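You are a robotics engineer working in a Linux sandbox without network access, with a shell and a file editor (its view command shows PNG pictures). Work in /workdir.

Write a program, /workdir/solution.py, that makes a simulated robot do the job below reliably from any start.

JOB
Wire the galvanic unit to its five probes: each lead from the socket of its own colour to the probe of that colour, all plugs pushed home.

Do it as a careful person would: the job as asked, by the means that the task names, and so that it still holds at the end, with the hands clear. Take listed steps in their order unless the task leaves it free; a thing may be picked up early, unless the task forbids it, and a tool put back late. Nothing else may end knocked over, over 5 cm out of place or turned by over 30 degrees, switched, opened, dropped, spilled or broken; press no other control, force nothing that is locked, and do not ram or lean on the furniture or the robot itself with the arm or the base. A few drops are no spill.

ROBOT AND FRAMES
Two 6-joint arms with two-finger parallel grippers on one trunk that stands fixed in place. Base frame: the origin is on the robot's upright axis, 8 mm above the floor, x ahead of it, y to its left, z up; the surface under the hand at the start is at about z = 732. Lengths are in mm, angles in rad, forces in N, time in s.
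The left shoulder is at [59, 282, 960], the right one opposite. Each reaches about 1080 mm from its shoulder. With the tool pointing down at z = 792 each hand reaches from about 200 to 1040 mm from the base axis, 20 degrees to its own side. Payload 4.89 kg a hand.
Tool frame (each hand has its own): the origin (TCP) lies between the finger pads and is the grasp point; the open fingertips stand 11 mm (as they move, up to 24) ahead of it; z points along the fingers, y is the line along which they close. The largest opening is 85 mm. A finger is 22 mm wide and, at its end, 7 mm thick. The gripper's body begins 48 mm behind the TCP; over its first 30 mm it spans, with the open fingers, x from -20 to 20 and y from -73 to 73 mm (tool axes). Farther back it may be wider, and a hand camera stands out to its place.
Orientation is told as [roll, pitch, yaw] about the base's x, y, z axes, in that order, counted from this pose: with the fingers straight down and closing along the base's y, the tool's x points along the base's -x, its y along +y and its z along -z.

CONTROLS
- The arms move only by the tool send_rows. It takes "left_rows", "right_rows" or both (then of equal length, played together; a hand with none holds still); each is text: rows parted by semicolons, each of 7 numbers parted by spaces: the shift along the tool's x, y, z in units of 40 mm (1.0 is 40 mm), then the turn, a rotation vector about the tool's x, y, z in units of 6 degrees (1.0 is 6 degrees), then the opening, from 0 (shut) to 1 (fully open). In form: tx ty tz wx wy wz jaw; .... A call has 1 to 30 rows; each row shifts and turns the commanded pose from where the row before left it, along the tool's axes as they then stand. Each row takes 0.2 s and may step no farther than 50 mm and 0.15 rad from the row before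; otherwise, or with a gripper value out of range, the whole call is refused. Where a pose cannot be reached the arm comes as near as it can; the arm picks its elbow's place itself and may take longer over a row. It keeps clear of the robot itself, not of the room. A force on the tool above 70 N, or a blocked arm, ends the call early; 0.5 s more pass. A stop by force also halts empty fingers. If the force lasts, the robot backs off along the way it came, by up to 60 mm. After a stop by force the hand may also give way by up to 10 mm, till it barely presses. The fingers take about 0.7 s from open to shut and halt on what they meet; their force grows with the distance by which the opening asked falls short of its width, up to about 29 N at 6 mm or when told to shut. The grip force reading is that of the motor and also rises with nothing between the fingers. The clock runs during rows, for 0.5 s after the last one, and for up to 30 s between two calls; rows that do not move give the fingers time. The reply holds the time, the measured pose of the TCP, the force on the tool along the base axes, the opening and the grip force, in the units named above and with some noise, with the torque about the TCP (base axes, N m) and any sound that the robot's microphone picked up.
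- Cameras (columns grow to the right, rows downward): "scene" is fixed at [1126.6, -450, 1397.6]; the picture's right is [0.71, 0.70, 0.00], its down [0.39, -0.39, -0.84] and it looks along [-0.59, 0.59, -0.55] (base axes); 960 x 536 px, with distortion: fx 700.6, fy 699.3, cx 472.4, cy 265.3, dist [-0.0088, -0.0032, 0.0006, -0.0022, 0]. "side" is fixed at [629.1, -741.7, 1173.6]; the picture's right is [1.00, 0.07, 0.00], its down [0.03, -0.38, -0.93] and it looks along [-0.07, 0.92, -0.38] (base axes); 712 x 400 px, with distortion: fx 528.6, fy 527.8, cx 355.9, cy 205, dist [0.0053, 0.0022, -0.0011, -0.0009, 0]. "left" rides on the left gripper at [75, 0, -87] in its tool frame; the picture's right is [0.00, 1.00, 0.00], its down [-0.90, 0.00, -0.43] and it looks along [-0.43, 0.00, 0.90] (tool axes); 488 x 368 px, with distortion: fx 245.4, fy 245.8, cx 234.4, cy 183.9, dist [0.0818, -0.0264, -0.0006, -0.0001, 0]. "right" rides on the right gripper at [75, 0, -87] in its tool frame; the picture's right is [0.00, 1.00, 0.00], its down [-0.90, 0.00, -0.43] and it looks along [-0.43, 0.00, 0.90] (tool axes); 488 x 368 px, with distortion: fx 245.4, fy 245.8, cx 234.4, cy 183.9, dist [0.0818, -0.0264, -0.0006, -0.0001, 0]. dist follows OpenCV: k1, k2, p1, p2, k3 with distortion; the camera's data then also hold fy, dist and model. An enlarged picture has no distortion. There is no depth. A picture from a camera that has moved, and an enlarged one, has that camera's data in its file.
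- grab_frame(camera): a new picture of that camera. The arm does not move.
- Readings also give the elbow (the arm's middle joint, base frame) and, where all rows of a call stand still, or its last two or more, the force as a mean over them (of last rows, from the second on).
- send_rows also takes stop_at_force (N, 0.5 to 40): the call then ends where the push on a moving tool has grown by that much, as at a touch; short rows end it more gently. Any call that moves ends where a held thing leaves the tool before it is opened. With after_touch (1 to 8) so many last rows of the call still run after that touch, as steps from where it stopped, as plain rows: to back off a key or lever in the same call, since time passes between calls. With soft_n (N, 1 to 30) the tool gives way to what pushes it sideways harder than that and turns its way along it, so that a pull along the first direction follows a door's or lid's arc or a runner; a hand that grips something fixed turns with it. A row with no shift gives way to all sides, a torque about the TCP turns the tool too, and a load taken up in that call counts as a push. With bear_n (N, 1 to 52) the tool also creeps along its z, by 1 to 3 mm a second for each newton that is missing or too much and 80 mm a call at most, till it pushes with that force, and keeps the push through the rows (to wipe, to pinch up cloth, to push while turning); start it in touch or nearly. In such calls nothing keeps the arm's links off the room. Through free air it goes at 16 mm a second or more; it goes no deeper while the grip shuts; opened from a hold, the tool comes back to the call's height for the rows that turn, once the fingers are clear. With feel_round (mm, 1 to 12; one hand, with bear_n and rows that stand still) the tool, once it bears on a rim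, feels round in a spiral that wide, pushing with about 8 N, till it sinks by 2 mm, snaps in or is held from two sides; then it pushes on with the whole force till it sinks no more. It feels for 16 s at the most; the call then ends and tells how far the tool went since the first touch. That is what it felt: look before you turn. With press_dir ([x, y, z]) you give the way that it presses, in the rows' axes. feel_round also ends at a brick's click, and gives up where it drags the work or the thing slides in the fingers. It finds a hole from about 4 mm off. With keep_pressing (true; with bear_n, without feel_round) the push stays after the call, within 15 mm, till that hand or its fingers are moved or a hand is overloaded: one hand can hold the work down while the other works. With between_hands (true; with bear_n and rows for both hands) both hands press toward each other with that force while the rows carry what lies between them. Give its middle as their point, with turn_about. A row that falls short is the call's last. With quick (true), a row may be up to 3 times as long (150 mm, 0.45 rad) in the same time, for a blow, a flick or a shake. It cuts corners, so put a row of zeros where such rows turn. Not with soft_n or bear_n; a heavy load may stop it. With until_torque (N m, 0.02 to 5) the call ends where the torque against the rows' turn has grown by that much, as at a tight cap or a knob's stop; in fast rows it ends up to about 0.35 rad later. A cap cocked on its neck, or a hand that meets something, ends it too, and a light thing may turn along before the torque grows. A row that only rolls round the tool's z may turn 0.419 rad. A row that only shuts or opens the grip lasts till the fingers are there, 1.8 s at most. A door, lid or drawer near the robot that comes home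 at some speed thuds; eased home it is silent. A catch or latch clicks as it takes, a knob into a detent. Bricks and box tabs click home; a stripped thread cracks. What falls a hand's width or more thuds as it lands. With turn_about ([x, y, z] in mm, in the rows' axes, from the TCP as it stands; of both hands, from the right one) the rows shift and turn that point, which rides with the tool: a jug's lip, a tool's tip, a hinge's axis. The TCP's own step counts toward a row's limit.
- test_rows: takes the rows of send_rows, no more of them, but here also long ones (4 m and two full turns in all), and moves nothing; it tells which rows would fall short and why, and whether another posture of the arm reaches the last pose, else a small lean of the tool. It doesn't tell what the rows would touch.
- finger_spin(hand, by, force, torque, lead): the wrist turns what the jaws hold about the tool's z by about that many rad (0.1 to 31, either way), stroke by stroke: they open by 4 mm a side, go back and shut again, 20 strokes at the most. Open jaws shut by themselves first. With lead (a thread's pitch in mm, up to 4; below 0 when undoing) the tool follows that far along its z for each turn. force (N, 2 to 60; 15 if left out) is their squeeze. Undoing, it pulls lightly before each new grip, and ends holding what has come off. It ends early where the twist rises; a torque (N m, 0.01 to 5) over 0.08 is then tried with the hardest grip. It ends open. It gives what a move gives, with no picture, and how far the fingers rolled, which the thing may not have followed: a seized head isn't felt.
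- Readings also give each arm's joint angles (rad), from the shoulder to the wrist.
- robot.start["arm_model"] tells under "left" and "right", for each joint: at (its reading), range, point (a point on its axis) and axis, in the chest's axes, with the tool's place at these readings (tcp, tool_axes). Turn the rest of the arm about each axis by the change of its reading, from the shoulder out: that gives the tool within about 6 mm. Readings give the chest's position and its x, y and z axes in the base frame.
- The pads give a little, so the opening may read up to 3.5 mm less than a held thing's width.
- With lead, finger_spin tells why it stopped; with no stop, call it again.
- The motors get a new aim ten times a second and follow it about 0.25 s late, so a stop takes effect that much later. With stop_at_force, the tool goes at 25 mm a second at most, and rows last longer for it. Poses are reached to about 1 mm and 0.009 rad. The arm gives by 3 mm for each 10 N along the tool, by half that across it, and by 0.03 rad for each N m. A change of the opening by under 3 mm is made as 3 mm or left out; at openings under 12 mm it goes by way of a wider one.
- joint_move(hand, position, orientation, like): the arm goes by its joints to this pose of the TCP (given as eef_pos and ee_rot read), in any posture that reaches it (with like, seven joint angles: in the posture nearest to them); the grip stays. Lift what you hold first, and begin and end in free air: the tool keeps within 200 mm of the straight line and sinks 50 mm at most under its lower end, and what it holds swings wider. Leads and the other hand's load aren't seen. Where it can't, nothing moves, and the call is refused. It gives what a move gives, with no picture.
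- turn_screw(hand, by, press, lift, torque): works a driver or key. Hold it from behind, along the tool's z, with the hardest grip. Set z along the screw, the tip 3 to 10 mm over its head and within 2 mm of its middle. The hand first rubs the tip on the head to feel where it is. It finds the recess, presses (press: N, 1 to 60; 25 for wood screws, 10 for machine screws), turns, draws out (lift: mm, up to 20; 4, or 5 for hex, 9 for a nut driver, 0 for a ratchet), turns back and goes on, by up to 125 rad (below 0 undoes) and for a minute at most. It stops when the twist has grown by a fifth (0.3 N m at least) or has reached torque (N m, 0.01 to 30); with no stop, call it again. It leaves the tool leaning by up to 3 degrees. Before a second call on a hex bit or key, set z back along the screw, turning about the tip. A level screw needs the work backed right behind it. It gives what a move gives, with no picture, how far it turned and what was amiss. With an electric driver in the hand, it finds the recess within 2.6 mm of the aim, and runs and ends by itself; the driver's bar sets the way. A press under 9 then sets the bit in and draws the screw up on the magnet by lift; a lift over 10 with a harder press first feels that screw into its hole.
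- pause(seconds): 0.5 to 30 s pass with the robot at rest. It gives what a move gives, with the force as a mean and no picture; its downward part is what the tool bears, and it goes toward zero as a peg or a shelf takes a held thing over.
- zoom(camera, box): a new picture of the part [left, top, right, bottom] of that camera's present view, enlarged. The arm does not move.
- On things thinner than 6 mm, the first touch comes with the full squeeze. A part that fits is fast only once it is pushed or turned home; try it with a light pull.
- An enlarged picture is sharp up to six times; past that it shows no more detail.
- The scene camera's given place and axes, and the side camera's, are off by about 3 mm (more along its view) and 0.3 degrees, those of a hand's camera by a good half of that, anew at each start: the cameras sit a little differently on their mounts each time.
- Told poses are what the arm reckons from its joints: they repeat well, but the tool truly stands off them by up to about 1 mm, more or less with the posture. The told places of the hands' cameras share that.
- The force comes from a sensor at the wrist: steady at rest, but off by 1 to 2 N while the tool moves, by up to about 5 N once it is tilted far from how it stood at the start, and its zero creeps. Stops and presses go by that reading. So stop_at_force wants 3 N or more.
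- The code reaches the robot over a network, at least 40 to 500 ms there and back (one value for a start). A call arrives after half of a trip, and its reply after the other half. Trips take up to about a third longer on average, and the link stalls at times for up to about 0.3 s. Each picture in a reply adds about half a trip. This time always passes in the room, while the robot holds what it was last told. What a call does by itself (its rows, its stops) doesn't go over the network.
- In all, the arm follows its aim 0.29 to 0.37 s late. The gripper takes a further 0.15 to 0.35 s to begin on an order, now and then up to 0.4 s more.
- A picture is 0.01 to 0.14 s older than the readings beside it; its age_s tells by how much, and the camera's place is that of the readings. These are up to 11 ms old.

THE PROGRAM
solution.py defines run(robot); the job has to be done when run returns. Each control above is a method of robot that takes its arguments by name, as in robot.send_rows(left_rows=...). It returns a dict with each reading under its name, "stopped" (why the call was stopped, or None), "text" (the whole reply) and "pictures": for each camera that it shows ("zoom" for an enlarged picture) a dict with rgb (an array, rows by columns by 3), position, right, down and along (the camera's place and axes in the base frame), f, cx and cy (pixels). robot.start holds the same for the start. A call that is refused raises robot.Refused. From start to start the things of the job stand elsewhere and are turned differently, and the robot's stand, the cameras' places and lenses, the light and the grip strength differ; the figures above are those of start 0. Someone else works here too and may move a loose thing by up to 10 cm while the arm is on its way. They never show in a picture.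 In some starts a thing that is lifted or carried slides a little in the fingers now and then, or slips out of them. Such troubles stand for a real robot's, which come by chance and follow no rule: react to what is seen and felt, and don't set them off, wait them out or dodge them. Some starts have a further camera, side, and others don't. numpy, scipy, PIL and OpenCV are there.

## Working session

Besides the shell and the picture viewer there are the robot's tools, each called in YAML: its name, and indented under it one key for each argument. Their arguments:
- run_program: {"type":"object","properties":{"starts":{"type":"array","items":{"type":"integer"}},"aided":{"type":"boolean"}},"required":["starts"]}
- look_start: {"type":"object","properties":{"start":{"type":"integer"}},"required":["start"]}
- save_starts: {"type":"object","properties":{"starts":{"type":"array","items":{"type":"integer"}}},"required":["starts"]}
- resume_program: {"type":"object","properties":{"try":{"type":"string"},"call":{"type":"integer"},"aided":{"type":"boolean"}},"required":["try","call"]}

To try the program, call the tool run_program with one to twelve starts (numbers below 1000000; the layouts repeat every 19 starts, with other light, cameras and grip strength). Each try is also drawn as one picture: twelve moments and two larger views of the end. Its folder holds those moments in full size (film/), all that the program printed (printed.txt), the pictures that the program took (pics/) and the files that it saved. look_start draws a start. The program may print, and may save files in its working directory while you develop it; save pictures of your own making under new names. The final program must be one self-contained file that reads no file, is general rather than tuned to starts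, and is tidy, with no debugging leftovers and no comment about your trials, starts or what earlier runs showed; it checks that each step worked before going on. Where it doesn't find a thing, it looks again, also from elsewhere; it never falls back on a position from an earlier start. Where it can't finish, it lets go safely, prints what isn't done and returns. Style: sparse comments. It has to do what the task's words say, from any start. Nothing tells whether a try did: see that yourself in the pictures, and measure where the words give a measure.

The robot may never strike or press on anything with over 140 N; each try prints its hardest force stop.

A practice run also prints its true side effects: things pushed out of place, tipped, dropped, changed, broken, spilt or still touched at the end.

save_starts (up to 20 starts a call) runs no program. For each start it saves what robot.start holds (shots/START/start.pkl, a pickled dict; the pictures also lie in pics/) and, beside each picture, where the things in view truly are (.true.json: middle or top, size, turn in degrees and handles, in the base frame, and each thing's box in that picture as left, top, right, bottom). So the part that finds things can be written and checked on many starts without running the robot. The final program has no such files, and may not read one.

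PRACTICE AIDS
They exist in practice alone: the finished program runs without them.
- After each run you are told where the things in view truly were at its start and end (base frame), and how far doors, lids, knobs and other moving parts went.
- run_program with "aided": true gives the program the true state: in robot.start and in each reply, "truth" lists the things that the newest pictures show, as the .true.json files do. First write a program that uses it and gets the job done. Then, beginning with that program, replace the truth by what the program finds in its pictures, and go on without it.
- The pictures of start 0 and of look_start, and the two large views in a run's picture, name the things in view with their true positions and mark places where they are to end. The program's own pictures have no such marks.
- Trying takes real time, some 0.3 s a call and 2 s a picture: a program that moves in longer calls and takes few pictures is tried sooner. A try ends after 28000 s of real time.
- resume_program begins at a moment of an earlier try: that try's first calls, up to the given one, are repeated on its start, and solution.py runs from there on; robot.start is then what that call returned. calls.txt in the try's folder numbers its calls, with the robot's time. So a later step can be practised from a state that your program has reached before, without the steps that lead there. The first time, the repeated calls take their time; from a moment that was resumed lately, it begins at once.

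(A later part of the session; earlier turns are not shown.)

```bash
cd /workdir; cat dev/p2_motion.py
```

```text
# ------------------------------------------------------------------ motion

WRIST, UPPER_ARM, FOREARM = 242.1, 425.0, 392.0
FINGER_SPHERES, HAND_SPHERES = 12, 34
BALL = np.array([unit(p) for p in grid(*[(-1, 0, 1)] * 3) if p.any()])


class Setback(Exception):
    """A step didn't work out."""


def hand_spheres(opening):
    """Spheres (x, y, z, radius) in the tool frame that cover fingers, knuckles, camera and wrist."""
    half = opening / 2
    links = ((half + 9, -24), (0.8 * half + 23, -39), (0.6 * half + 36, -53), (0.35 * half + 49, -66))
    return np.array([(x, s * (half + 5), z, 7.5) for x in (-4, 4) for s in (-1, 1) for z in (16, 6, -5)]
                    + [(x, s * y, z, 12) for x in (-6, 6) for s in (-1, 1) for y, z in links]
                    + [(0, 0, -68, 22), (80, 0, -98, 23), (52, 0, -115, 16), (-38, 0, -100, 24)]
                    + [(0, 0, z, 41) for z in (-112, -145, -180, -215)] + [(0, 0, -258, 47)], float)


def hand_hulls(opening):
    """Convex parts of the gripper that its own camera sees, in the tool frame."""
    half = opening / 2
    tip = FINGER + 0.5 - (half - 5) ** 2 / 107
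    finger = grid((-12, 11.5), (half - 1.5, half + 14), (tip - 45, tip))
    link = np.vstack([grid((-19, 21), (half - 2, half + 25), [tip - 42]), grid((-19, 21), (8, 76), [-66])])
    return [finger, link, finger * (1, -1, 1), link * (1, -1, 1), grid((-38, 22), (-45, 45), (-75, -50))]


def gap(a, b):
    return (cdist(a[:, :3], b[:, :3]) - a[:, 3:] - b[:, 3]).min()


def box_distance(points, boxes):
    return np.linalg.norm(points - np.clip(points, boxes[:, :1], boxes[:, 1:]), axis=-1).min(0)


def eased(count):
    """Shares of a way for this many rows, slower at both ends."""
    k = np.arange(1, count + 1)
    speed = np.minimum(np.minimum(k, k[::-1]), 2.5)
    return np.cumsum(speed) / speed.sum()


class Arm:
    """One arm's geometry, and the pose and opening that it was last told."""

    def __init__(self, side, reading):
        self.side, self.sign = side, 1 if side == "left" else -1
        self.base = np.asarray(reading["chest position"], float) + (60, 420 * self.sign, 0)
        self.note(reading)
        self.aim, self.opening = self.pose, self.width
        self.touches, self.frame = [], None

    def note(self, reading):
        key = self.side + "_"
        axes = Rotation.from_euler("xyz", reading[key + "ee_rot"]).as_matrix() @ np.diag([-1.0, 1, -1])
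        self.pose = np.asarray(reading[key + "eef_pos"], float), axes
        self.width = reading[key + "opening"]
        self.force = np.asarray(reading.get(key + "mean force", reading[key + "ft_force"]), float)

    def plane(self, position, z):
        """Outward direction of the arm's plane, and the axis that leads into the wrist."""
        wrist = position - WRIST * z - self.base
        out = heading(bearing(wrist) + self.sign * np.arcsin(134 / max(norm(wrist[:2]), 134)))
        return out, unit(cross(z, cross(UP, out)))

    def twist(self, pose):
        """Angle of the last joint."""
        link = self.plane(pose[0], pose[1][:, 2])[1]
        return np.arctan2(link @ pose[1][:, 1], -link @ pose[1][:, 0])

    def posed(self, position, z, twist):
        x = turn(z, twist) @ -self.plane(position, z)[1]
        return position, np.column_stack([x, cross(z, x), z])

    def posture(self, pose):
        """The plane's direction, the elbow and forearm's end in it, and the room left to the limits."""
        z = pose[1][:, 2]
        out, link = self.plane(pose[0], z)
        wrist = pose[0] - WRIST * z - self.base
        r, h = (wrist - 100 * link) @ out, wrist[2] - 100 * link[2]
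        bend = np.arccos(np.clip((r * r + h * h - UPPER_ARM ** 2 - FOREARM ** 2) / (2 * UPPER_ARM * FOREARM), -1, 1))
        lean = np.arctan2(r, h) - np.arctan2(FOREARM * np.sin(bend), UPPER_ARM + FOREARM * np.cos(bend))
        nod = np.arctan2(link[2], link @ out) + lean + bend
        angles = (lean + 0.7, 2.75 - bend, nod + 0.2, 4.0 - nod, 3.04 - abs(self.twist(pose)),
                  np.arccos(abs(z @ cross(UP, out))) - 0.4)
        spare = min(UPPER_ARM + FOREARM - 1 - np.hypot(r, h), norm(wrist[:2]) - 270, 100 * min(angles))
        return out, UPPER_ARM * (out * np.sin(lean) + UP * np.cos(lean)), r * out + h * UP, spare

    def reach(self, pose):
        return self.posture(pose)[3]

    def spheres(self, pose, opening):
        out, elbow, end, _ = self.posture(pose)
        inner = -self.sign * cross(UP, out)
        wrist = pose[0] - WRIST * pose[1][:, 2] - self.base
        corner = end + 134 * inner
        limbs = ((1.2 * wrist - 0.2 * corner, 1.25 * corner - 0.25 * wrist, 47, 5),
                 (corner, end - 25 * inner, 47, 5), (end, elbow, 48, 10),
                 (elbow, elbow + 150 * inner, 68, 3), (elbow + 138 * inner, 138 * inner, 65, 7))
        hand = hand_spheres(opening)
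        hand[:, :3] = hand[:, :3] @ pose[1].T + pose[0]
        return np.vstack([hand] + [np.linspace([*(self.base + a), radius], [*(self.base + b), radius], count)
                                   for a, b, radius, count in limbs])

    def blend(self, a, b, share):
        """A pose between two others, by the way that keeps the last joint within its range."""
        z = unit(a[1][:, 2] * (1 - share) + b[1][:, 2] * share)
        return self.posed(a[0] + (b[0] - a[0]) * share, z, self.twist(a) * (1 - share) + self.twist(b) * share)

    def between(self, a, b, stride):
        count = 1 + int(max(norm(b[0] - a[0]) / stride, norm(turn_between(a[1], b[1])) / 0.145))
        while True:
            path = [self.blend(a, b, share) for share in eased(count)]
            if all(norm(q[0] - p[0]) <= stride and norm(turn_between(p[1], q[1])) <= 0.145
                   for p, q in zip([a] + path, path)) or count > 90:
                return path
            count += 1 + count // 12


def row_text(start, path, opening):
    rows = ([*(a[1].T @ (b[0] - a[0]) / 40), *(turn_between(a[1], b[1]) / np.radians(6)), min(opening / 85, 1)]
            for a, b in zip([start] + path, path))
    return "; ".join(" ".join(f"{value:.5f}" for value in row) for row in rows)


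class Bench:
    """The two arms and what they have to keep clear of."""

    def __init__(self, robot):
        self.robot = robot
        self.arms = [Arm(side, robot.start) for side in SIDES]
        self.fixtures = make_fixtures()
        self.level, self.snapped = 750.0, False
        chest = robot.start["chest position"][2]
        self.stand = np.array([((-100, -556, 0), (170, 556, chest - 160)), ((-35, -35, 0), (35, 35, 2000))], float)

    def other(self, arm):
        return self.arms[arm is self.arms[0]]

    def known(self):
        return [f for f in self.fixtures if f.place is not None]

    def room(self, spheres, first=0):
        """Least distance of an arm's spheres from the stand, the fixtures and (fingers apart) the tray."""
        centres, radii = spheres[:, :3], spheres[:, 3] + 15 * (np.arange(len(spheres)) >= HAND_SPHERES)
        distances = [box_distance(local(f.place, centres), f.boxes()) for f in self.known()]
        distances.append(box_distance(centres, self.stand) - 15)
        return min((np.min(distances, axis=0) - radii)[first:].min(),
                   (centres[:, 2] - radii)[FINGER_SPHERES:].min() - self.level)

    def fits(self, arm, poses, opening, room, reach=6.0, first=0):
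        return (all(arm.reach(p) >= reach for p in poses)
                and all(self.room(arm.spheres(p, opening), first) >= room for p in poses))

    def send(self, arm, path, opening=None, **options):
        """Plays poses as rows and returns the last reply."""
        if opening is not None:
            arm.opening = opening
        for first in range(0, len(path), 30):
            part = path[first:first + 30]
            reply = self.robot.send_rows(**{arm.side + "_rows": row_text(arm.aim, part, arm.opening)}, **options)
            for each in self.arms:
                each.note(reply)
            self.snapped |= "heard: snap" in reply["text"]
            D.sent(self, arm, part, reply, options)  # dbg
            if reply["stopped"] or "out of reach" in reply["text"] or "bear_n" in options:
                arm.aim = arm.pose
                break
            arm.aim = part[-1]
        return reply

    def slide(self, arm, by, stride=20.0, rest=0, **options):
        """Moves the tool along a straight line."""
        start, count = arm.aim, int(norm(by) / stride) + 1
        path = [shifted(start, by * min(k / count, 1)) for k in range(1, count + rest + 1)]
        reply = self.send(arm, path, **options)
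        if reply["stopped"] and norm(by) > 0:
            arm.aim = shifted(start, by * ((arm.pose[0] - start[0]) @ by) / (by @ by))
        return reply

    def grip(self, arm, opening):
        self.send(arm, [arm.aim], opening)

    def settle(self, arm):
        """In free air: brings the pose last told back in line with the reading."""
        error, twist = arm.pose[0] - arm.aim[0], turn_between(arm.aim[1], arm.pose[1])
        gain = 1.0 if norm(error) > 3 or norm(twist) > 0.02 else 0.4
        arm.aim = arm.aim[0] + gain * error, arm.aim[1] @ turn(twist, gain)

    def detours(self, arm, start, goal):
        yield []
        for rise in (0, 50, 110, 190):
            z = max(start[0][2], goal[0][2]) + rise
            above = [(at_height(p, z), axes) for p, axes in (start, goal)]
            yield from ([above[0]], [above[1]], above)
        for distance in (70, 160):
            back = [shifted(pose, distance * (0.3 * UP - pose[1][:, 2])) for pose in (start, goal)]
            yield from ([back[0]], [back[1]], back)
        random = np.random.default_rng(0)
        for spread in np.linspace(40, 220, 150):
            yield [shifted(arm.blend(start, goal, share), spread * (random.normal(size=3) * 0.7 + 0.5 * UP))
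                   for share in (random.uniform(0, 0.4), random.uniform(0.7, 1))]

    def route(self, arm, goal, opening, stride):
        other = self.other(arm)
        beside = other.spheres(other.pose, other.width)

        def clearance(pose, width):
            spheres = arm.spheres(pose, width)
            return min(self.room(spheres), gap(spheres, beside) - 12, pose[0][2] - self.level - 50)

        ends = [(pose[0], clearance(pose, max(opening, arm.width))) for pose in (arm.aim, goal)]

        def free(pose):
            needed = min(25, *(room + 0.1 * norm(pose[0] - end) for end, room in ends)) - 4
            return arm.reach(pose) >= min(0, arm.reach(arm.aim)) and clearance(pose, max(opening, arm.width)) >= needed

        refusals = 0
        for vias in self.detours(arm, arm.aim, goal) if arm.reach(goal) >= 0 else ():
            if not all(map(free, vias)):
                continue
            stops = [arm.aim, *vias, goal]
            path = [pose for a, b in zip(stops, stops[1:]) for pose in arm.between(a, b, stride)]
            if all(map(free, path)):
                sparse = path[::-1][::len(path) // 30 + 1][::-1]
                verdict = self.robot.test_rows(**{arm.side + "_rows": row_text(arm.aim, sparse, opening)})
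                if "fall short" not in verdict["text"]:
                    return path
                D.log("refused route", verdict["text"][:260])  # dbg
                refusals += 1
                if refusals == 4:
                    break
        return None

    def travel(self, arm, goal, opening=None, stride=45.0):
        """Takes the hand to a pose through free air; tells whether there was a way."""
        self.settle(arm)
        opening = arm.opening if opening is None else opening
        path = self.route(arm, goal, opening, stride)
        if path is None:
            D.log("no route", arm.side, goal[0], arm.reach(goal))  # dbg
            return False
        reply = self.send(arm, path + [goal], opening)
        if reply["stopped"] or norm(arm.pose[0] - goal[0]) > 6:
            raise Setback(f"the {arm.side} hand was stopped on its way")
        return True

    def go(self, arm, goal, opening=None, stride=45.0):
        if not self.travel(arm, goal, opening, stride):
            raise Setback(f"the {arm.side} hand found no way")

    def rest_poses(self, arm):
        for angle, radius in itertools.product((0, 15, 30, 45, -15, 60, -30), (400, 330)):
            position = at_height(arm.base + radius * heading(np.radians(arm.sign * (angle - 15))), self.level + 330)
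            yield arm.posed(position, -UP, np.clip(arm.twist(arm.aim), -2.0, 2.0))

    def make_way(self, arm, poses):
        """Moves the other arm off if it stands near the way to these poses."""
        other = self.other(arm)
        swept = np.vstack([arm.spheres(p, 60) for p in poses + [arm.blend(arm.aim, poses[0], 0.6)]])
        if gap(swept, other.spheres(other.pose, other.width)) > 70:
            return
        rests = sorted(self.rest_poses(other), key=lambda p: -min(gap(swept, other.spheres(p, other.width)), 90))
        if not any(self.travel(other, pose) for pose in rests[:4]):
            self.go(arm, next(self.rest_poses(arm)))
            self.go(other, rests[0])

    def picture(self, arm, focus, reach=None):
        """A hand's picture with the arms masked out; with a reach, enlarged to that much round the focus."""
        if reach is None or arm.frame is None:
            arm.frame = arm.pose, self.robot.grab_frame(camera=arm.side)["pictures"][arm.side]
        then, data = arm.frame
        if reach is not None:
            same = then[0] + then[1] @ arm.pose[1].T @ (focus - arm.pose[0])
            whole = Picture(data, same)
            size = np.array(whole.clear.shape[::-1])
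            half = size / size[1] * np.clip(reach * whole.scale(same), size[1] / 12, size[1] / 2)
            middle = np.clip(whole.project(same), half, size - half)
            box = [int(round(v)) for v in (*(middle - half), *(middle + half))]
            data = self.robot.zoom(camera=arm.side, box=box)["pictures"]["zoom"]
        picture, other = Picture(data, focus), self.other(arm)
        for hull in hand_hulls(arm.width):
            picture.shade(picture.clear, hull @ arm.pose[1].T + arm.pose[0])
        for *centre, radius in other.spheres(other.pose, other.width):
            if (centre - picture.eye) @ picture.axes[2] > radius + 10:
                picture.shade(picture.clear, centre + BALL * (radius + 3))
        return picture

    def hide_fixtures(self, picture):
        for fixture in self.known():
            for low, high in fixture.boxes():
                corners = placed(fixture.place, grid(*(np.linspace(a - 2, b + 2, 6) for a, b in zip(low, high))))
                ahead = (corners - picture.eye) @ picture.axes[2] > 10
                if ahead.any():
                    picture.shade(picture.clear, corners[ahead])

    def views(self, arm, target, ahead, distance):
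        """Poses that show a point from above, the handiest first."""
        options = itertools.product(range(-180, 180, 15), (15, 30, 45), (1.0, 0.8))
        for yaw, tilt, share in sorted(options, key=lambda o: abs(o[0]) + 3 * o[1] - 100 * o[2]):
            axes = tool_axes(turn(UP, np.radians(yaw)) @ ahead, tilt)
            pose = target - axes @ (LENS + share * distance * unit((-0.3, 0, 0.95))), axes
            if self.fits(arm, [pose], 85, room=35):
                yield pose

    def look(self, arms, target, ahead, distance=290.0):
        """A picture of a point from above, by the first of the arms that can take it."""
        for arm in arms:
            for pose in itertools.islice(self.views(arm, target, ahead, distance), 3):
                self.make_way(arm, [pose])
                if self.travel(arm, pose, 85):
                    return self.picture(arm, target)
        return None
```

```bash
cd /workdir; sed -n 290,460p dev/p3_task.py
```

```text
            if spread[1] > 0.16 * spread[0]:
                continue
            for arm, flip in itertools.product(self.by_distance(point), (0, np.pi)):
                pose = self.grasp_at(stretch.mean(0), bearing(axes[0]) + flip, 0, 0).pose
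                if self.can_grasp(arm, pose, 7):
                    yield arm, pose

    # Picking up and laying down

    def lift(self, arm, rise=60.0):
        self.slide(arm, over(arm.aim, rise)[0] - arm.aim[0])

    def hover(self, arm, pose, opening=None):
        self.make_way(arm, [over(pose), pose])
        self.go(arm, over(pose), opening, stride=30 if self.carrier else 45)

    def touch_down(self, arm, pose):
        """Lowers the fingertips till they just meet something, and returns the level felt."""
        doubt = 5.0 if arm.touches else 12.0
        self.settle(arm)
        self.send(arm, arm.between(arm.aim, over(pose, 14 + doubt), 25))
        path = arm.between(arm.aim, shifted(pose, doubt * UP), 5)
        path += [shifted(pose, z * UP) for z in np.arange(doubt - 1, -doubt - 12, -1.0)]
        if not self.send(arm, path, stop_at_force=4)["stopped"]:
            raise Setback("the fingers did not meet the tray")
        arm.aim = at_height(pose[0], arm.pose[0][2]), pose[1]
        level = arm.pose[0][2] + fingertips(pose[1], OPEN)[:, 2].min()
        D.log("touch", arm.side, level, "level", self.level)  # dbg
        self.slide(arm, 0.7 * UP)
        return level

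    def sight(self, arm, plug, plan):
        """Hovers over a plug till a close look confirms its place; returns it with its grasp."""
        grasp, dip = plan(plug, 7.0), self.dips.get(plug.colour, 0)
        for _ in range(3):
            if grasp is None:
                break
            self.hover(arm, grasp.pose, OPEN)
            picture = self.picture(arm, plug.place[:3], reach=75)
            self.hide_fixtures(picture)
            plugs = find_plugs(picture, plug.colour, self.level)
            if not plugs:
                place, support = fit_barrel(picture, plug.colour, plug.place, (0, 1, 3), dip=dip)
                plugs = [plug._replace(place=place)] if support > 0.5 else []
                D.log("NOTE edges%.2f" % support)  # dbg
            D.plugs("hover", picture, plugs, plug.colour, self.level)  # dbg
            if not plugs:
                break
            plug = min(plugs, key=lambda p: norm(p.place[:3] - picture.focus))
            if dip:
                plug = plug._replace(place=fit_barrel(picture, plug.colour, plug.place, (0, 1, 3), dip=dip)[0])
            self.last_seen[plug.colour] = at_height(plug.place, self.level)
            grasp = plan(plug, 2.0)
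            if (grasp and norm(over(grasp.pose)[0] - arm.aim[0]) < 14
                    and norm(turn_between(grasp.pose[1], arm.aim[1])) < 0.22):
                return plug, grasp
        raise Setback(f"the {plug.colour} plug is not where it was seen")

    def carry(self, arm):
        self.carrier, self.origin, self.dips = arm, arm.aim, {}
        self.lift(arm, 70)
        self.check_grip()

    def check_grip(self):
        if self.carrier and self.carrier.width < 1.2:
            self.carrier = None
            raise Setback("the lead slipped out of the fingers")

    def pick(self, arm, plug, fixture):
        plug, grasp = self.sight(arm, plug, lambda p, reach: self.direct_grasp(arm, p, fixture, reach))
        level = self.touch_down(arm, grasp.pose)
        if abs(level - self.level) > (2.5 if any(a.touches for a in self.arms) else 11):
            self.awkward.add(plug.colour)
            raise Setback(f"the {plug.colour} plug does not lie free on the tray")
        self.grip(arm, 0)
        if abs(arm.width - 2 * PLUG_RADIUS) > 1.3:
            if arm.width > 2 * PLUG_RADIUS:
                self.awkward.add(plug.colour)
            raise Setback(f"the {plug.colour} plug was not gripped cleanly")
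        arm.touches.append(level)
        self.set_level(np.median(self.arms[0].touches + self.arms[1].touches))
        position, axes = arm.pose
        front, across = at_height(plug.place, level + PLUG_RADIUS + 0.4) - position, heading(plug.place[3] + np.pi / 2)
        front -= across * (front @ axes[:, 1]) / (across @ axes[:, 1])
        expected = self.dips.get(plug.colour, 0)
        dip = self.see_held(Hold(arm, plug.colour, front @ axes, grasp.tilt + expected))[1]
        if abs(dip - expected) > 6:
            self.dips[plug.colour] = dip
            raise Setback(f"the {plug.colour} plug lies aslant and needs another grip")
        self.carry(arm)
        return Hold(arm, plug.colour, (front + UP * nose_rise(dip)) @ axes, grasp.tilt + dip)

    def see_held(self, hold):
        """How far the barrel's front lies from where the hold has it, and how much the pin dips."""
        position, axes = hold.arm.pose
        pin = axes @ pin_axis(hold.tilt)
        guess = np.r_[position + axes @ hold.front, bearing(pin)]
        picture = self.picture(hold.arm, guess[:3], reach=20)
        picture.shade(picture.clear, grid((-30, PAD), (-20, 20), (0, FINGER)) @ axes.T + position)
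        place, support = fit_barrel(picture, hold.colour, guess, (0, 1, 2), dip=np.degrees(np.arcsin(-pin[2])))
        front, dip = fit_rim(picture, place)
        D.held(picture, place, support, (front - guess[:3]) @ axes, hold, guess, dip)  # dbg
        if support < 0.15 or abs(hold.arm.width - 2 * PLUG_RADIUS) > 1.3:
            raise Setback(f"the {hold.colour} plug does not sit right in the fingers")
        return (front - guess[:3]) @ axes, dip * (abs(dip) > 1.5)

    def lay_down(self, arm, pose):
        self.hover(arm, pose)
        self.send(arm, arm.between(arm.aim, over(pose, 22), 20))
        self.send(arm, arm.between(arm.aim, shifted(pose, 1.5 * UP), 3), stop_at_force=5)
        self.carrier = None
        self.grip(arm, OPEN)
        self.lift(arm)

    def fetch(self, worker, plug, fixture):
        """Lays a plug that is far off or hemmed in at a handier place; tells whether it could."""
        back = min((14, 22, 6, -2, 29), key=lambda b: self.clutter(plug, b, OPEN / 2 + 7) // 30)
        grasps = {arm: self.rough_grasp(arm, plug, back) for arm in (worker, self.other(worker))}
        if not any(grasps.values()):
            return False
        arm = min((a for a in grasps if grasps[a]), key=lambda a: grasps[a].pose[1][2, 2])
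        self.overview([arm], placed(fixture.place, (-30 * self.outer(fixture), -160, 0)), fixture.inward)
        plug, grasp = self.sight(arm, plug, lambda p, reach: self.rough_grasp(arm, p, back, reach))
        goal = self.staging_pose(arm, worker, plug, grasp, fixture)
        D.log("NOTE fetch", arm.side, "back", back, "tilt", grasp.tilt, "by", (goal[0] - grasp.pose[0]) @ turn(UP, fixture.place[3]), np.degrees(norm(turn_between(grasp.pose[1], goal[1]))))  # dbg
        level = self.touch_down(arm, grasp.pose)
        self.grip(arm, 0)
        if arm.width > 2 * PLUG_RADIUS + 1.3 and level < self.level + 2:
            self.grip(arm, OPEN)
            self.slide(arm, 4.2 * UP)
            self.grip(arm, 0)
        if not 2 < arm.width < 2 * PLUG_RADIUS + 1.3:
            self.grip(arm, OPEN)
            self.lift(arm)
            return False
        self.carry(arm)
        self.lay_down(arm, goal)
        self.last_seen[plug.colour] = at_height(goal[0], self.level)
        return True

    def drag(self, worker, colour, plug, fixture):
        """Takes a lead by its cord and draws its loose end onto open tray."""
        middle = placed(fixture.place, (-30 * self.outer(fixture), -160, 0))
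        target = middle if plug is None else (middle + placed(plug.place, (-70, 0, 0))) / 2
        self.overview([worker, self.other(worker)], target, fixture.inward)
        end = placed(fixture.place, (250 * self.outer(fixture), -120, 0)) if plug is None else plug.place[:3]
        taken = self.obstacles(colour)
        for arm, pose in itertools.islice(self.cord_grasps(colour, end), 20):
            goals = [(at_height(spot, pose[0][2]), pose[1]) for spot in self.staging_spots(fixture, 0)]
            goals = [g for g in goals if norm(g[0] - pose[0]) > 45 and self.can_grasp(arm, g[0], 7)
                     and all(norm(g[0] - a) < max(norm(pose[0] - a), CORD - 60 - 1.5 * norm(pose[0] - end))
                             for a in self.anchors(colour))]
            if goals:
                goal = max(goals, key=lambda g: min(taken.query(at_height(g[0], self.level), k=[4])[0][0], 45)
                           + 0.3 * min(norm(g[0] - end) - norm(pose[0] - end), 70) - 0.1 * norm(g[0] - middle))
                D.log("NOTE drag", arm.side, local(fixture.place, pose[0]), local(fixture.place, goal[0]))  # dbg
                self.hover(arm, pose, OPEN)
                self.touch_down(arm, pose)
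                self.grip(arm, 0)
                self.carry(arm)
                self.lay_down(arm, goal)
                self.last_seen[colour] = at_height(goal[0], self.level)
                return
        raise Setback(f"the {colour} lead cannot be taken anywhere")

    # Plugging in

    def hold_down(self, hold, fixture, way):
        """Has the other hand bear down on the fixture; tells whether it got there."""
        arm = self.other(hold.arm)
        for _, pose in itertools.islice(self.presses(hold, fixture, way), 14):
```

```bash
cd /workdir; cat dev/p1_vision.py
```

```text
"""Wires the galvanic unit to its five probes, colour by colour.

One hand plugs while the other holds the unit or the probe holder down.
Lengths are in mm, forces in N; a pose is (position, rotation matrix).
"""
import itertools
from collections import namedtuple

import cv2
import numpy as np
from scipy.ndimage import gaussian_filter1d, map_coordinates
from scipy.optimize import least_squares, minimize
from scipy.spatial import cKDTree
from scipy.spatial.distance import cdist
from scipy.spatial.transform import Rotation

UP = np.array([0.0, 0.0, 1.0])
SIDES = ("left", "right")
COLOURS = ("red", "yellow", "green", "blue", "black")
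# Hue, its tolerance, least saturation, and the RGB mix that brings the colour out.
TINTS = {
    "red": (356, 18, 0.42, (1.0, -0.8, -0.2)),
    "yellow": (57, 14, 0.52, (0.3, 0.7, -1.0)),
    "green": (123, 32, 0.28, (-0.7, 1.0, -0.3)),
    "blue": (222, 18, 0.33, (-0.7, -0.3, 1.0)),
}

PITCH, SOCKET_HEIGHT = 46.0, 40.0
PIN, BARREL, RELIEF, PLUG_RADIUS, CORD = 14.0, 27.7, 10.0, 5.9, 440.0
FINGER, LENS = 24.1, np.array([75.0, 0.0, -87.0])


# ---------------------------------------------------------------- geometry

def norm(v):
    return float(np.sqrt(np.dot(v, v)))


def unit(v):
    return np.asarray(v, float) / norm(v)


def cross(a, b):
    return np.array([a[1] * b[2] - a[2] * b[1], a[2] * b[0] - a[0] * b[2], a[0] * b[1] - a[1] * b[0]])


def heading(angle):
    return np.array([np.cos(angle), np.sin(angle), 0.0])


def bearing(v):
    return np.arctan2(v[1], v[0])


def turn(axis, angle):
    return cv2.Rodrigues(np.asarray(axis, float) * angle)[0]


def turn_between(a, b):
    return Rotation.from_matrix(a.T @ b).as_rotvec()


def at_height(p, z):
    return np.array([p[0], p[1], z], float)


def grid(xs, ys, zs):
    return np.array(list(itertools.product(xs, ys, zs)), float)


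def placed(place, points):
    """Points of a thing that stands at place = (x, y, z, yaw), in the base frame."""
    return np.asarray(points, float) @ turn(UP, place[3]).T + place[:3]


def local(place, points):
    return (np.asarray(points, float) - place[:3]) @ turn(UP, place[3])


def cylinder(axis, ends, radius, centre=(0, 0, 0)):
    """Rim points of a level cylinder along x (axis 0) or y (axis 1)."""
    a = np.linspace(0, 2 * np.pi, 32, endpoint=False)
    rims = np.vstack([np.c_[np.full(32, e), radius * np.cos(a), radius * np.sin(a)] for e in ends])
    return (rims if axis == 0 else rims[:, [1, 0, 2]]) + centre


def tool_axes(ahead, tilt=0.0, roll=0.0):
    """Fingers down and camera toward `ahead`; tilt (degrees) points them ahead, roll turns about it."""
    c, s = np.cos(np.radians(tilt)), np.sin(np.radians(tilt))
    x, z = ahead * c + UP * s, ahead * s - UP * c
    return turn(ahead, np.radians(roll)) @ np.column_stack([x, cross(z, x), z])


def shifted(pose, by):
    return pose[0] + by, pose[1]


def fingertips(axes, opening):
    """Corners of the fingertips, from the TCP, along the base axes."""
    return grid((-10, 10), (-opening / 2 - 6, opening / 2 + 6), (FINGER,)) @ axes.T


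# ------------------------------------------------------------------ vision

class Picture:
    """A camera's picture of the surroundings of a point."""

    def __init__(self, data, focus):
        self.rgb = np.asarray(data["rgb"], np.float32) / 255
        self.eye = np.asarray(data["position"], float)
        self.axes = np.array([data["right"], data["down"], data["along"]], float)
        self.f = np.array([data["f"], data.get("fy", data["f"])], float)
        self.centre = np.array([data["cx"], data["cy"]], float) - 0.5
        self.dist = np.zeros(5) if data.get("dist") is None else np.asarray(data["dist"], float)
        self.clear = np.ones(self.rgb.shape[:2], np.uint8)
        self.hsv = cv2.cvtColor(cv2.GaussianBlur(self.rgb, (0, 0), 0.7), cv2.COLOR_RGB2HSV)
        self.focus = focus

    def project(self, points):
        q = (np.asarray(points, float) - self.eye) @ self.axes.T
        depth = np.maximum(q[..., 2], 1.0)
        x, y = q[..., 0] / depth, q[..., 1] / depth
        k1, k2, p1, p2 = self.dist[:4]
        r = np.minimum(x * x + y * y, 2.0)
        gain = 1 + k1 * r + k2 * r * r + 2 * (p1 * y + p2 * x) * (r < 2)
        return np.stack([x * gain + p2 * r, y * gain + p1 * r], -1) * self.f + self.centre

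    def on_level(self, pixels, z):
        """Where the rays of these pixels meet the level z."""
        if len(pixels) == 0:
            return np.zeros((0, 3))
        q = (np.asarray(pixels, float) - self.centre) / self.f
        q = cv2.undistortPoints(q[:, None], np.eye(3), self.dist)[:, 0]
        rays = np.c_[q, np.ones(len(q))] @ self.axes
        return self.eye + rays * ((z - self.eye[2]) / np.minimum(rays[:, 2], -1e-3))[:, None]

    def scale(self, points):
        return self.f[0] / np.maximum((points - self.eye) @ self.axes[2], 20.0)

    def sample(self, layer, points):
        return read(layer, self.project(points))

    def shade(self, mask, points, grow=0):
        """Clears the outline of these points in the mask."""
        hull = cv2.convexHull(np.clip(self.project(points), -9000, 9000).astype(np.int32))
        cv2.fillConvexPoly(mask, hull, 0)
        if grow:
            cv2.polylines(mask, [hull], True, 0, 2 * grow)

    def brush(self, width):
        size = int(np.clip(width * self.scale(self.focus), 2, 121)) | 1
        return np.ones((size, size), np.uint8)

    def mask(self, colour, leeway=1.0):
        """Pixels of a colour, glints included; black is what is much darker than its surroundings."""
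        h, s, v = cv2.split(self.hsv)
        if colour == "black":
            around = cv2.morphologyEx(v, cv2.MORPH_CLOSE, self.brush(26))
            found = (v < 0.55 * leeway * around) & (v < 0.45) & (s * v < 0.11) & (s < 0.45)
        else:
            hue, spread, least, _ = TINTS[colour]
            off = np.abs((h - hue + 180) % 360 - 180)
            found = ((off < spread) & (s > least) | (off < spread / leeway) & (s > least / leeway)) & (s * v > 0.07)
        return cv2.morphologyEx(found.astype(np.uint8), cv2.MORPH_CLOSE, self.brush(4)) & self.clear

    def tint(self, colour):
        """How much each pixel has of a colour, whether lit or shaded."""
        light = self.rgb.mean(2)
        if colour == "black":
            return -0.4 * np.log(light + 0.08)
        return self.rgb @ np.array(TINTS[colour][3], np.float32) * 0.4 / (light + 0.08)

    def spots(self, mask, z):
        ys, xs = np.nonzero(mask)
        return self.on_level(np.c_[xs, ys], z)

    def thick_spots(self, mask, z, least, most):
        """Middles, on the level z, of the mask's parts whose half width lies between two bounds."""
        depth = cv2.distanceTransform(mask, cv2.DIST_L2, 5)
        ys, xs = np.nonzero(depth > 1.3)
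        points = self.on_level(np.c_[xs, ys], z)
        radius = depth[ys, xs] / self.scale(points)
        core = np.zeros_like(mask)
        core[ys, xs] = radius > least
        count, labels = cv2.connectedComponents(core)
        parts = (labels[ys, xs] == k for k in range(1, count))
        return [points[part].mean(0) for part in parts if radius[part].max() < most]


OUTLINE_POINTS = 100


def read(layer, pixels):
    return map_coordinates(layer, [pixels[..., 1], pixels[..., 0]], order=1, output=np.float32)


def outline(picture, place, shape):
    """Evenly spaced points of a convex shape's outline, with their outward normals in the picture."""
    pixels = picture.project(placed(place, shape))
    hull = cv2.convexHull(pixels.astype(np.float32), returnPoints=False)[:, 0]
    hull = np.r_[hull, hull[0]]
    edges = np.diff(pixels[hull], axis=0)
    lengths = np.linalg.norm(edges, axis=1) + 1e-9
    arc = np.r_[0, np.cumsum(lengths)]
    stations = (np.arange(OUTLINE_POINTS) + 0.5) / OUTLINE_POINTS * arc[-1]
    k = np.searchsorted(arc, stations) - 1
    share = ((stations - arc[k]) / lengths[k])[:, None]
    normals = edges[k][:, ::-1] * [1, -1] / lengths[k][:, None]
    normals *= np.sign(((pixels[hull[k]] - pixels.mean(0)) * normals).sum(1))[:, None]
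    return shape[hull[k]] * (1 - share) + shape[hull[k + 1]] * share, normals


def peaks(rows, steps):
    """Place and height of the top of each row of samples."""
    k = np.clip(rows.argmax(1), 1, len(steps) - 2)
    a, b, c = (rows[np.arange(len(rows)), k + j] for j in (-1, 0, 1))
    return steps[k] + (steps[1] - steps[0]) * np.clip((c - a) / (4 * b - 2 * a - 2 * c + 1e-9), -1, 1), b


def fit_outlines(picture, place, shapes, free=(0, 1, 3), spans=(5, 3, 2)):
    """Moves a place till the coloured shapes' outlines lie on their edges; also tells how many fit."""
    free, place, support = list(free), np.array(place, float), 0.0
    tints = {colour: picture.tint(colour) for colour, _ in shapes}
    for span in spans:
        edges = []
        for colour, shape in shapes:
            points, normals = outline(picture, place, shape)
            pixels = picture.project(placed(place, points))
            scale = picture.scale(placed(place, shape.mean(0)))
            steps = np.arange(-span * scale - 1.5, span * scale + 1.6, 0.5)
            lines = pixels[:, None] + normals[:, None] * steps[:, None]
            fall = -gaussian_filter1d(read(tints[colour], lines), 1.6, order=1, mode="nearest")
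            offset, strength = peaks(fall, steps)
            good = (read(picture.clear, lines).min(1) > 0.99) & (strength > 0.008)
            edges.append(np.c_[points, normals / max(scale, 1.0), pixels + normals * offset[:, None]][good])
        points, normals, targets = np.hsplit(np.vstack(edges), (3, 5))

        def misfit(values):
            trial = place.copy()
            trial[free] = values
            return ((picture.project(placed(trial, points)) - targets) * normals).sum(1)

        if len(points) < 15:
            return place, 0.0
        result = least_squares(misfit, place[free], loss="cauchy", f_scale=0.15 * span,
                               x_scale=np.array([1, 1, 1, 0.02])[free])
        place[free] = result.x
        support = (np.abs(result.fun) < 0.9).sum() / OUTLINE_POINTS
    return place, support


class Fixture:
    """A row of five sockets. Its frame lies on the tray under the middle one, with y into them."""

    def __init__(self, name, top, depth, press, mark, white, dull, rests):
        self.name, self.top, self.depth, self.press = name, top, depth, press
        self.mark, self.white, self.dull, self.rests = mark, white, dull, rests
        self.place = self.order = self.neighbour = None
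        self.filled, self.latched, self.lost = set(), set(), True

    def offset(self, colour):
        return (self.order.index(colour) - 2) * PITCH

    def socket(self, colour, out=0.0):
        return placed(self.place, (self.offset(colour), -out, SOCKET_HEIGHT))

    @property
    def inward(self):
        return heading(self.place[3] + np.pi / 2)

    def boxes(self):
        """Lowest and highest corners of the body and of the plugs in it."""
        plugs = [((x - 7, -BARREL - RELIEF, SOCKET_HEIGHT - 7), (x + 7, 0, SOCKET_HEIGHT + 7))
                 for x in map(self.offset, self.filled)]
        return np.array([((-125, 0, 0), (125, self.depth, self.top))] + plugs, float)

    def guesses(self, picture, z):
        """Places that a pair of coloured marks suggests, as (score, place, colour order), best first."""
        middle = self.mark.mean(0)
        masks = {c: picture.mask(c) for c in COLOURS[:4]}
        spots = [(c, p) for c in masks for p in picture.thick_spots(masks[c], z + middle[2], 2.9, 17)
                 if norm(p[:2]) < 1400]
        slots = grid(np.arange(-2, 3) * PITCH, [0], [0])[:, None] + middle + grid((-6, 0, 6), (-3, 3), [0])
        light = picture.rgb.min(2)
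        found = []
        for (ca, a), (cb, b) in itertools.permutations(spots, 2):
            apart = round(norm(b - a) / PITCH)
            if ca == cb or not 1 <= apart <= 4 or abs(norm(b - a) - apart * PITCH) > 5 + 2 * apart:
                continue
            for first in range(5 - apart):
                if self.order and (self.order[first], self.order[first + apart]) != (ca, cb):
                    continue
                place = np.r_[(a + b) / 2, bearing(b - a)]
                place[:3] = placed(place, -middle - ((first + apart / 2 - 2) * PITCH, 0, 0))
                seen = picture.sample(picture.clear, placed(place, self.white)) > 0.99
                if seen.sum() < 4 or not self.neighbour.lost and norm(place[:2] - self.neighbour.place[:2]) < 170:
                    continue
                whites = picture.sample(light, placed(place, self.white))[seen]
                white = np.median(whites)
                layers = [*masks.values(), (picture.hsv[..., 2] < 0.55 * white) & picture.clear]
                votes = np.array([picture.sample(m, placed(place, slots)).mean(1) for m in layers])
                orders = [self.order] if self.order else list(itertools.permutations(COLOURS))
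                totals = [sum(votes[COLOURS.index(c), k] for k, c in enumerate(o)) for o in orders]
                body = (whites > 0.6 * white).mean() * (white > 0.25)
                if self.dull is not None:
                    body *= (picture.sample(light, placed(place, self.dull)) < 0.7 * white).mean()
                found.append((max(totals) * body, place, orders[int(np.argmax(totals))]))
        return sorted(found, key=lambda g: -g[0])

    def identify(self, picture, z, facing):
        """Reads the order of the colours from a picture that shows the whole row; tells whether it could."""
        best, tried = 3.0, set()
        for score, guess, order in self.guesses(picture, z):
            if score < 2.4 or order in tried or order[::-1] in tried or facing @ heading(guess[3]) < 0:
                continue
            tried.add(order)
            _, support, hits = self.fit(picture, guess, order)
            if support > best and min(hits[0], hits[-1], sorted(hits)[1]) > 0.25:
                best, self.order = support, order
        return self.order is not None

    def fit(self, picture, guess, order):
        shapes = [(c, self.mark + ((k - 2) * PITCH, 0, 0)) for k, c in enumerate(order)]
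        place, support = fit_outlines(picture, guess, shapes, free=(0, 1, 2, 3))
        hits = [picture.sample(picture.mask(c), placed(place, 0.7 * s + 0.3 * s.mean(0))).mean() for c, s in shapes]
        return place, support, hits

    def shift(self, place):
        if self.place is None:
            return np.inf
        return norm(place[:2] - self.place[:2]) + 100 * norm(heading(place[3]) - heading(self.place[3]))

    def track(self, picture, z, slack=0.0):
        """Follows the fixture if it has moved by more than the slack; returns the tray's level as seen, or None."""
        guesses = [np.r_[placed(place, (0, deeper, 0)), place[3]] for score, place, _ in self.guesses(picture, z)[:1]
                   if score > 1.3 for deeper in ((0, 8, 16) if self.filled else [0])]
        fits = [self.fit(picture, guess, self.order) for guess in guesses + [self.place] if guess is not None]
        fits = [(support, place) for place, support, hits in fits if abs(place[2] - z) < (40 if self.lost else 12)
                and min(support, sum(hits) + 0.3) > min(0.75 + 0.045 * self.shift(place), 2.2)]
        if not fits:
            return None
        place = self.fit(picture, max(fits, key=lambda fit: fit[0])[1], self.order)[0]
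        D.fixture(self, picture, *self.fit(picture, place, self.order))  # dbg
        if self.shift(place) > slack:
            fingers = 0.9 * picture.axes[2] - 0.43 * picture.axes[1]
            self.place = np.r_[place[:3] + fingers * (z - place[2]) / fingers[2], place[3]]
        return place[2]


def make_fixtures():
    columns = np.arange(-2, 3) * PITCH
    a = np.linspace(0, 2 * np.pi, 24, endpoint=False) + np.pi / 24
    label = np.c_[7.4 * np.sign(np.cos(a)) + 4 * np.cos(a), 16.7 + 3.8 * np.sign(np.sin(a)) + 4 * np.sin(a),
                  np.full(24, 103.0)]
    box = Fixture("unit", 103.0, 106.0, 40, label, white=grid(np.arange(-4, 5) * PITCH / 2, (35, 55, 80), [103]),
                  dull=None, rests=grid(columns, (50, 75), [103]))
    holder = Fixture("probe", 52.0, 108.0, 48, cylinder(1, (0, 15.5), 11.4, (0, 0, SOCKET_HEIGHT)),
                     white=grid(columns, (30, 42, 55), [46]), dull=grid(columns[1:] - PITCH / 2, (20, 45), [18]),
                     rests=grid(columns, [51], [51.5]))
    box.neighbour, holder.neighbour = holder, box
    return box, holder


BARREL_SHAPE = cylinder(0, (-BARREL, 0), PLUG_RADIUS)
# A plug's place is the middle of the barrel's front, with x along the pin.
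Plug = namedtuple("Plug", "colour place score")


def plug_scores(picture, mask, places):
    """How much the mask looks like a plug with its cord at each of these places."""
    ahead = np.c_[np.cos(places[:, 3]), np.sin(places[:, 3]), np.zeros(len(places))]
    across = np.cross(ahead, places[:, :3] - picture.eye)
    across /= np.linalg.norm(across, axis=1)[:, None]

    def share(along, aside):
        g = grid(along, aside, [0])
        points = places[:, None, :3] + g[:, :1] * ahead[:, None] + g[:, 1:2] * across[:, None]
        return picture.sample(mask, points).mean(1)

    barrel = np.linspace(-26, -2, 7)
    tail = np.max([share((-42, -47, -52), [t]) for t in (-1.5, 0, 1.5)], axis=0)
    return (share(barrel, (-4, 0, 4)) + 0.25 * share((-31, -35), [0]) + 0.25 * tail
            - 0.8 * share(barrel, (-9, 9)) - 0.4 * share((5, 9, 13), (-4.5, 4.5))
            - 0.25 * share((17, 21, 25), [0]) - 0.4 * share((-35, -39, -43), (-5.5, 5.5)))


def find_plugs(picture, colour, z):
    found = []
    for leeway in (1.1, 0.87, 0.7, 0.55) if colour == "black" else (1.0, 1.6, 2.5):
        mask = picture.mask(colour, leeway)
        for spot in picture.thick_spots(mask, z + PLUG_RADIUS, 4.0, 11.0):
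            if norm(spot - picture.focus) > 600:
                continue
            places = np.array([np.r_[spot + heading(a) * s, a]
                               for a in np.radians(np.arange(0, 360, 5)) for s in range(5, 24, 2)])
            scores = plug_scores(picture, mask, places)
            if scores.max() > 1.05:
                place, support = fit_outlines(picture, places[scores.argmax()], [(colour, BARREL_SHAPE)], spans=(3, 2))
                if support > 0.45:
                    found.append(Plug(colour, place, scores.max()))
    found.sort(key=lambda p: -p.score)
    middles = [placed(p.place, (-BARREL / 2, 0, 0)) for p in found]
    return [p for k, p in enumerate(found) if all(norm(middles[k] - m) > 11 for m in middles[:k])]


def fit_barrel(picture, colour, guess, free, starts=(0, -4, 4), dip=0.0):
    """The best fit of a barrel's outline, from several starts along its axis."""
    shapes = [(colour, BARREL_SHAPE @ turn((0, -1, 0), np.radians(dip)))]
    fits = [fit_outlines(picture, np.r_[placed(guess, (s, 0, 0)), guess[3]], shapes, free, (3.5, 2, 1.2)) for s in starts]
    return max(fits, key=lambda fit: fit[1])


def fit_rim(picture, place):
    """The middle of a barrel's front and the degrees by which the pin dips, both told by the oval of its rim."""
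    shades = cv2.GaussianBlur(np.log(picture.rgb + 0.1), (0, 0), 1.0)
    edges = np.linalg.norm(gaussian_filter1d(shades, 1.0, axis=0, order=1), axis=2)
    edges = np.tanh(edges / 0.03) * (edges / (cv2.dilate(edges, np.ones((7, 1))) + 1e-6)) ** 3
    ahead, eye = heading(place[3]), unit(picture.eye - place[:3])
    side = unit(cross(eye, ahead))
    arc = np.radians(np.r_[-70:71:8, 108:153:5.5, -152:-107:5.5])
    fronts = place[:3] + np.arange(-3, 5, 0.08)[:, None] * ahead
    dips = np.arcsin(eye @ ahead) - np.radians(np.arange(45))
    rims = [np.outer(np.sin(arc), side) + np.outer(np.cos(arc), turn(side, dip) @ cross(ahead, side)) for dip in dips]
    scores = picture.sample(edges, fronts[:, None, None] + PLUG_RADIUS * np.array(rims)).mean(2)
    front, dip = np.unravel_index(scores.argmax(), scores.shape)
    return fronts[front], np.degrees(dips[dip])
```

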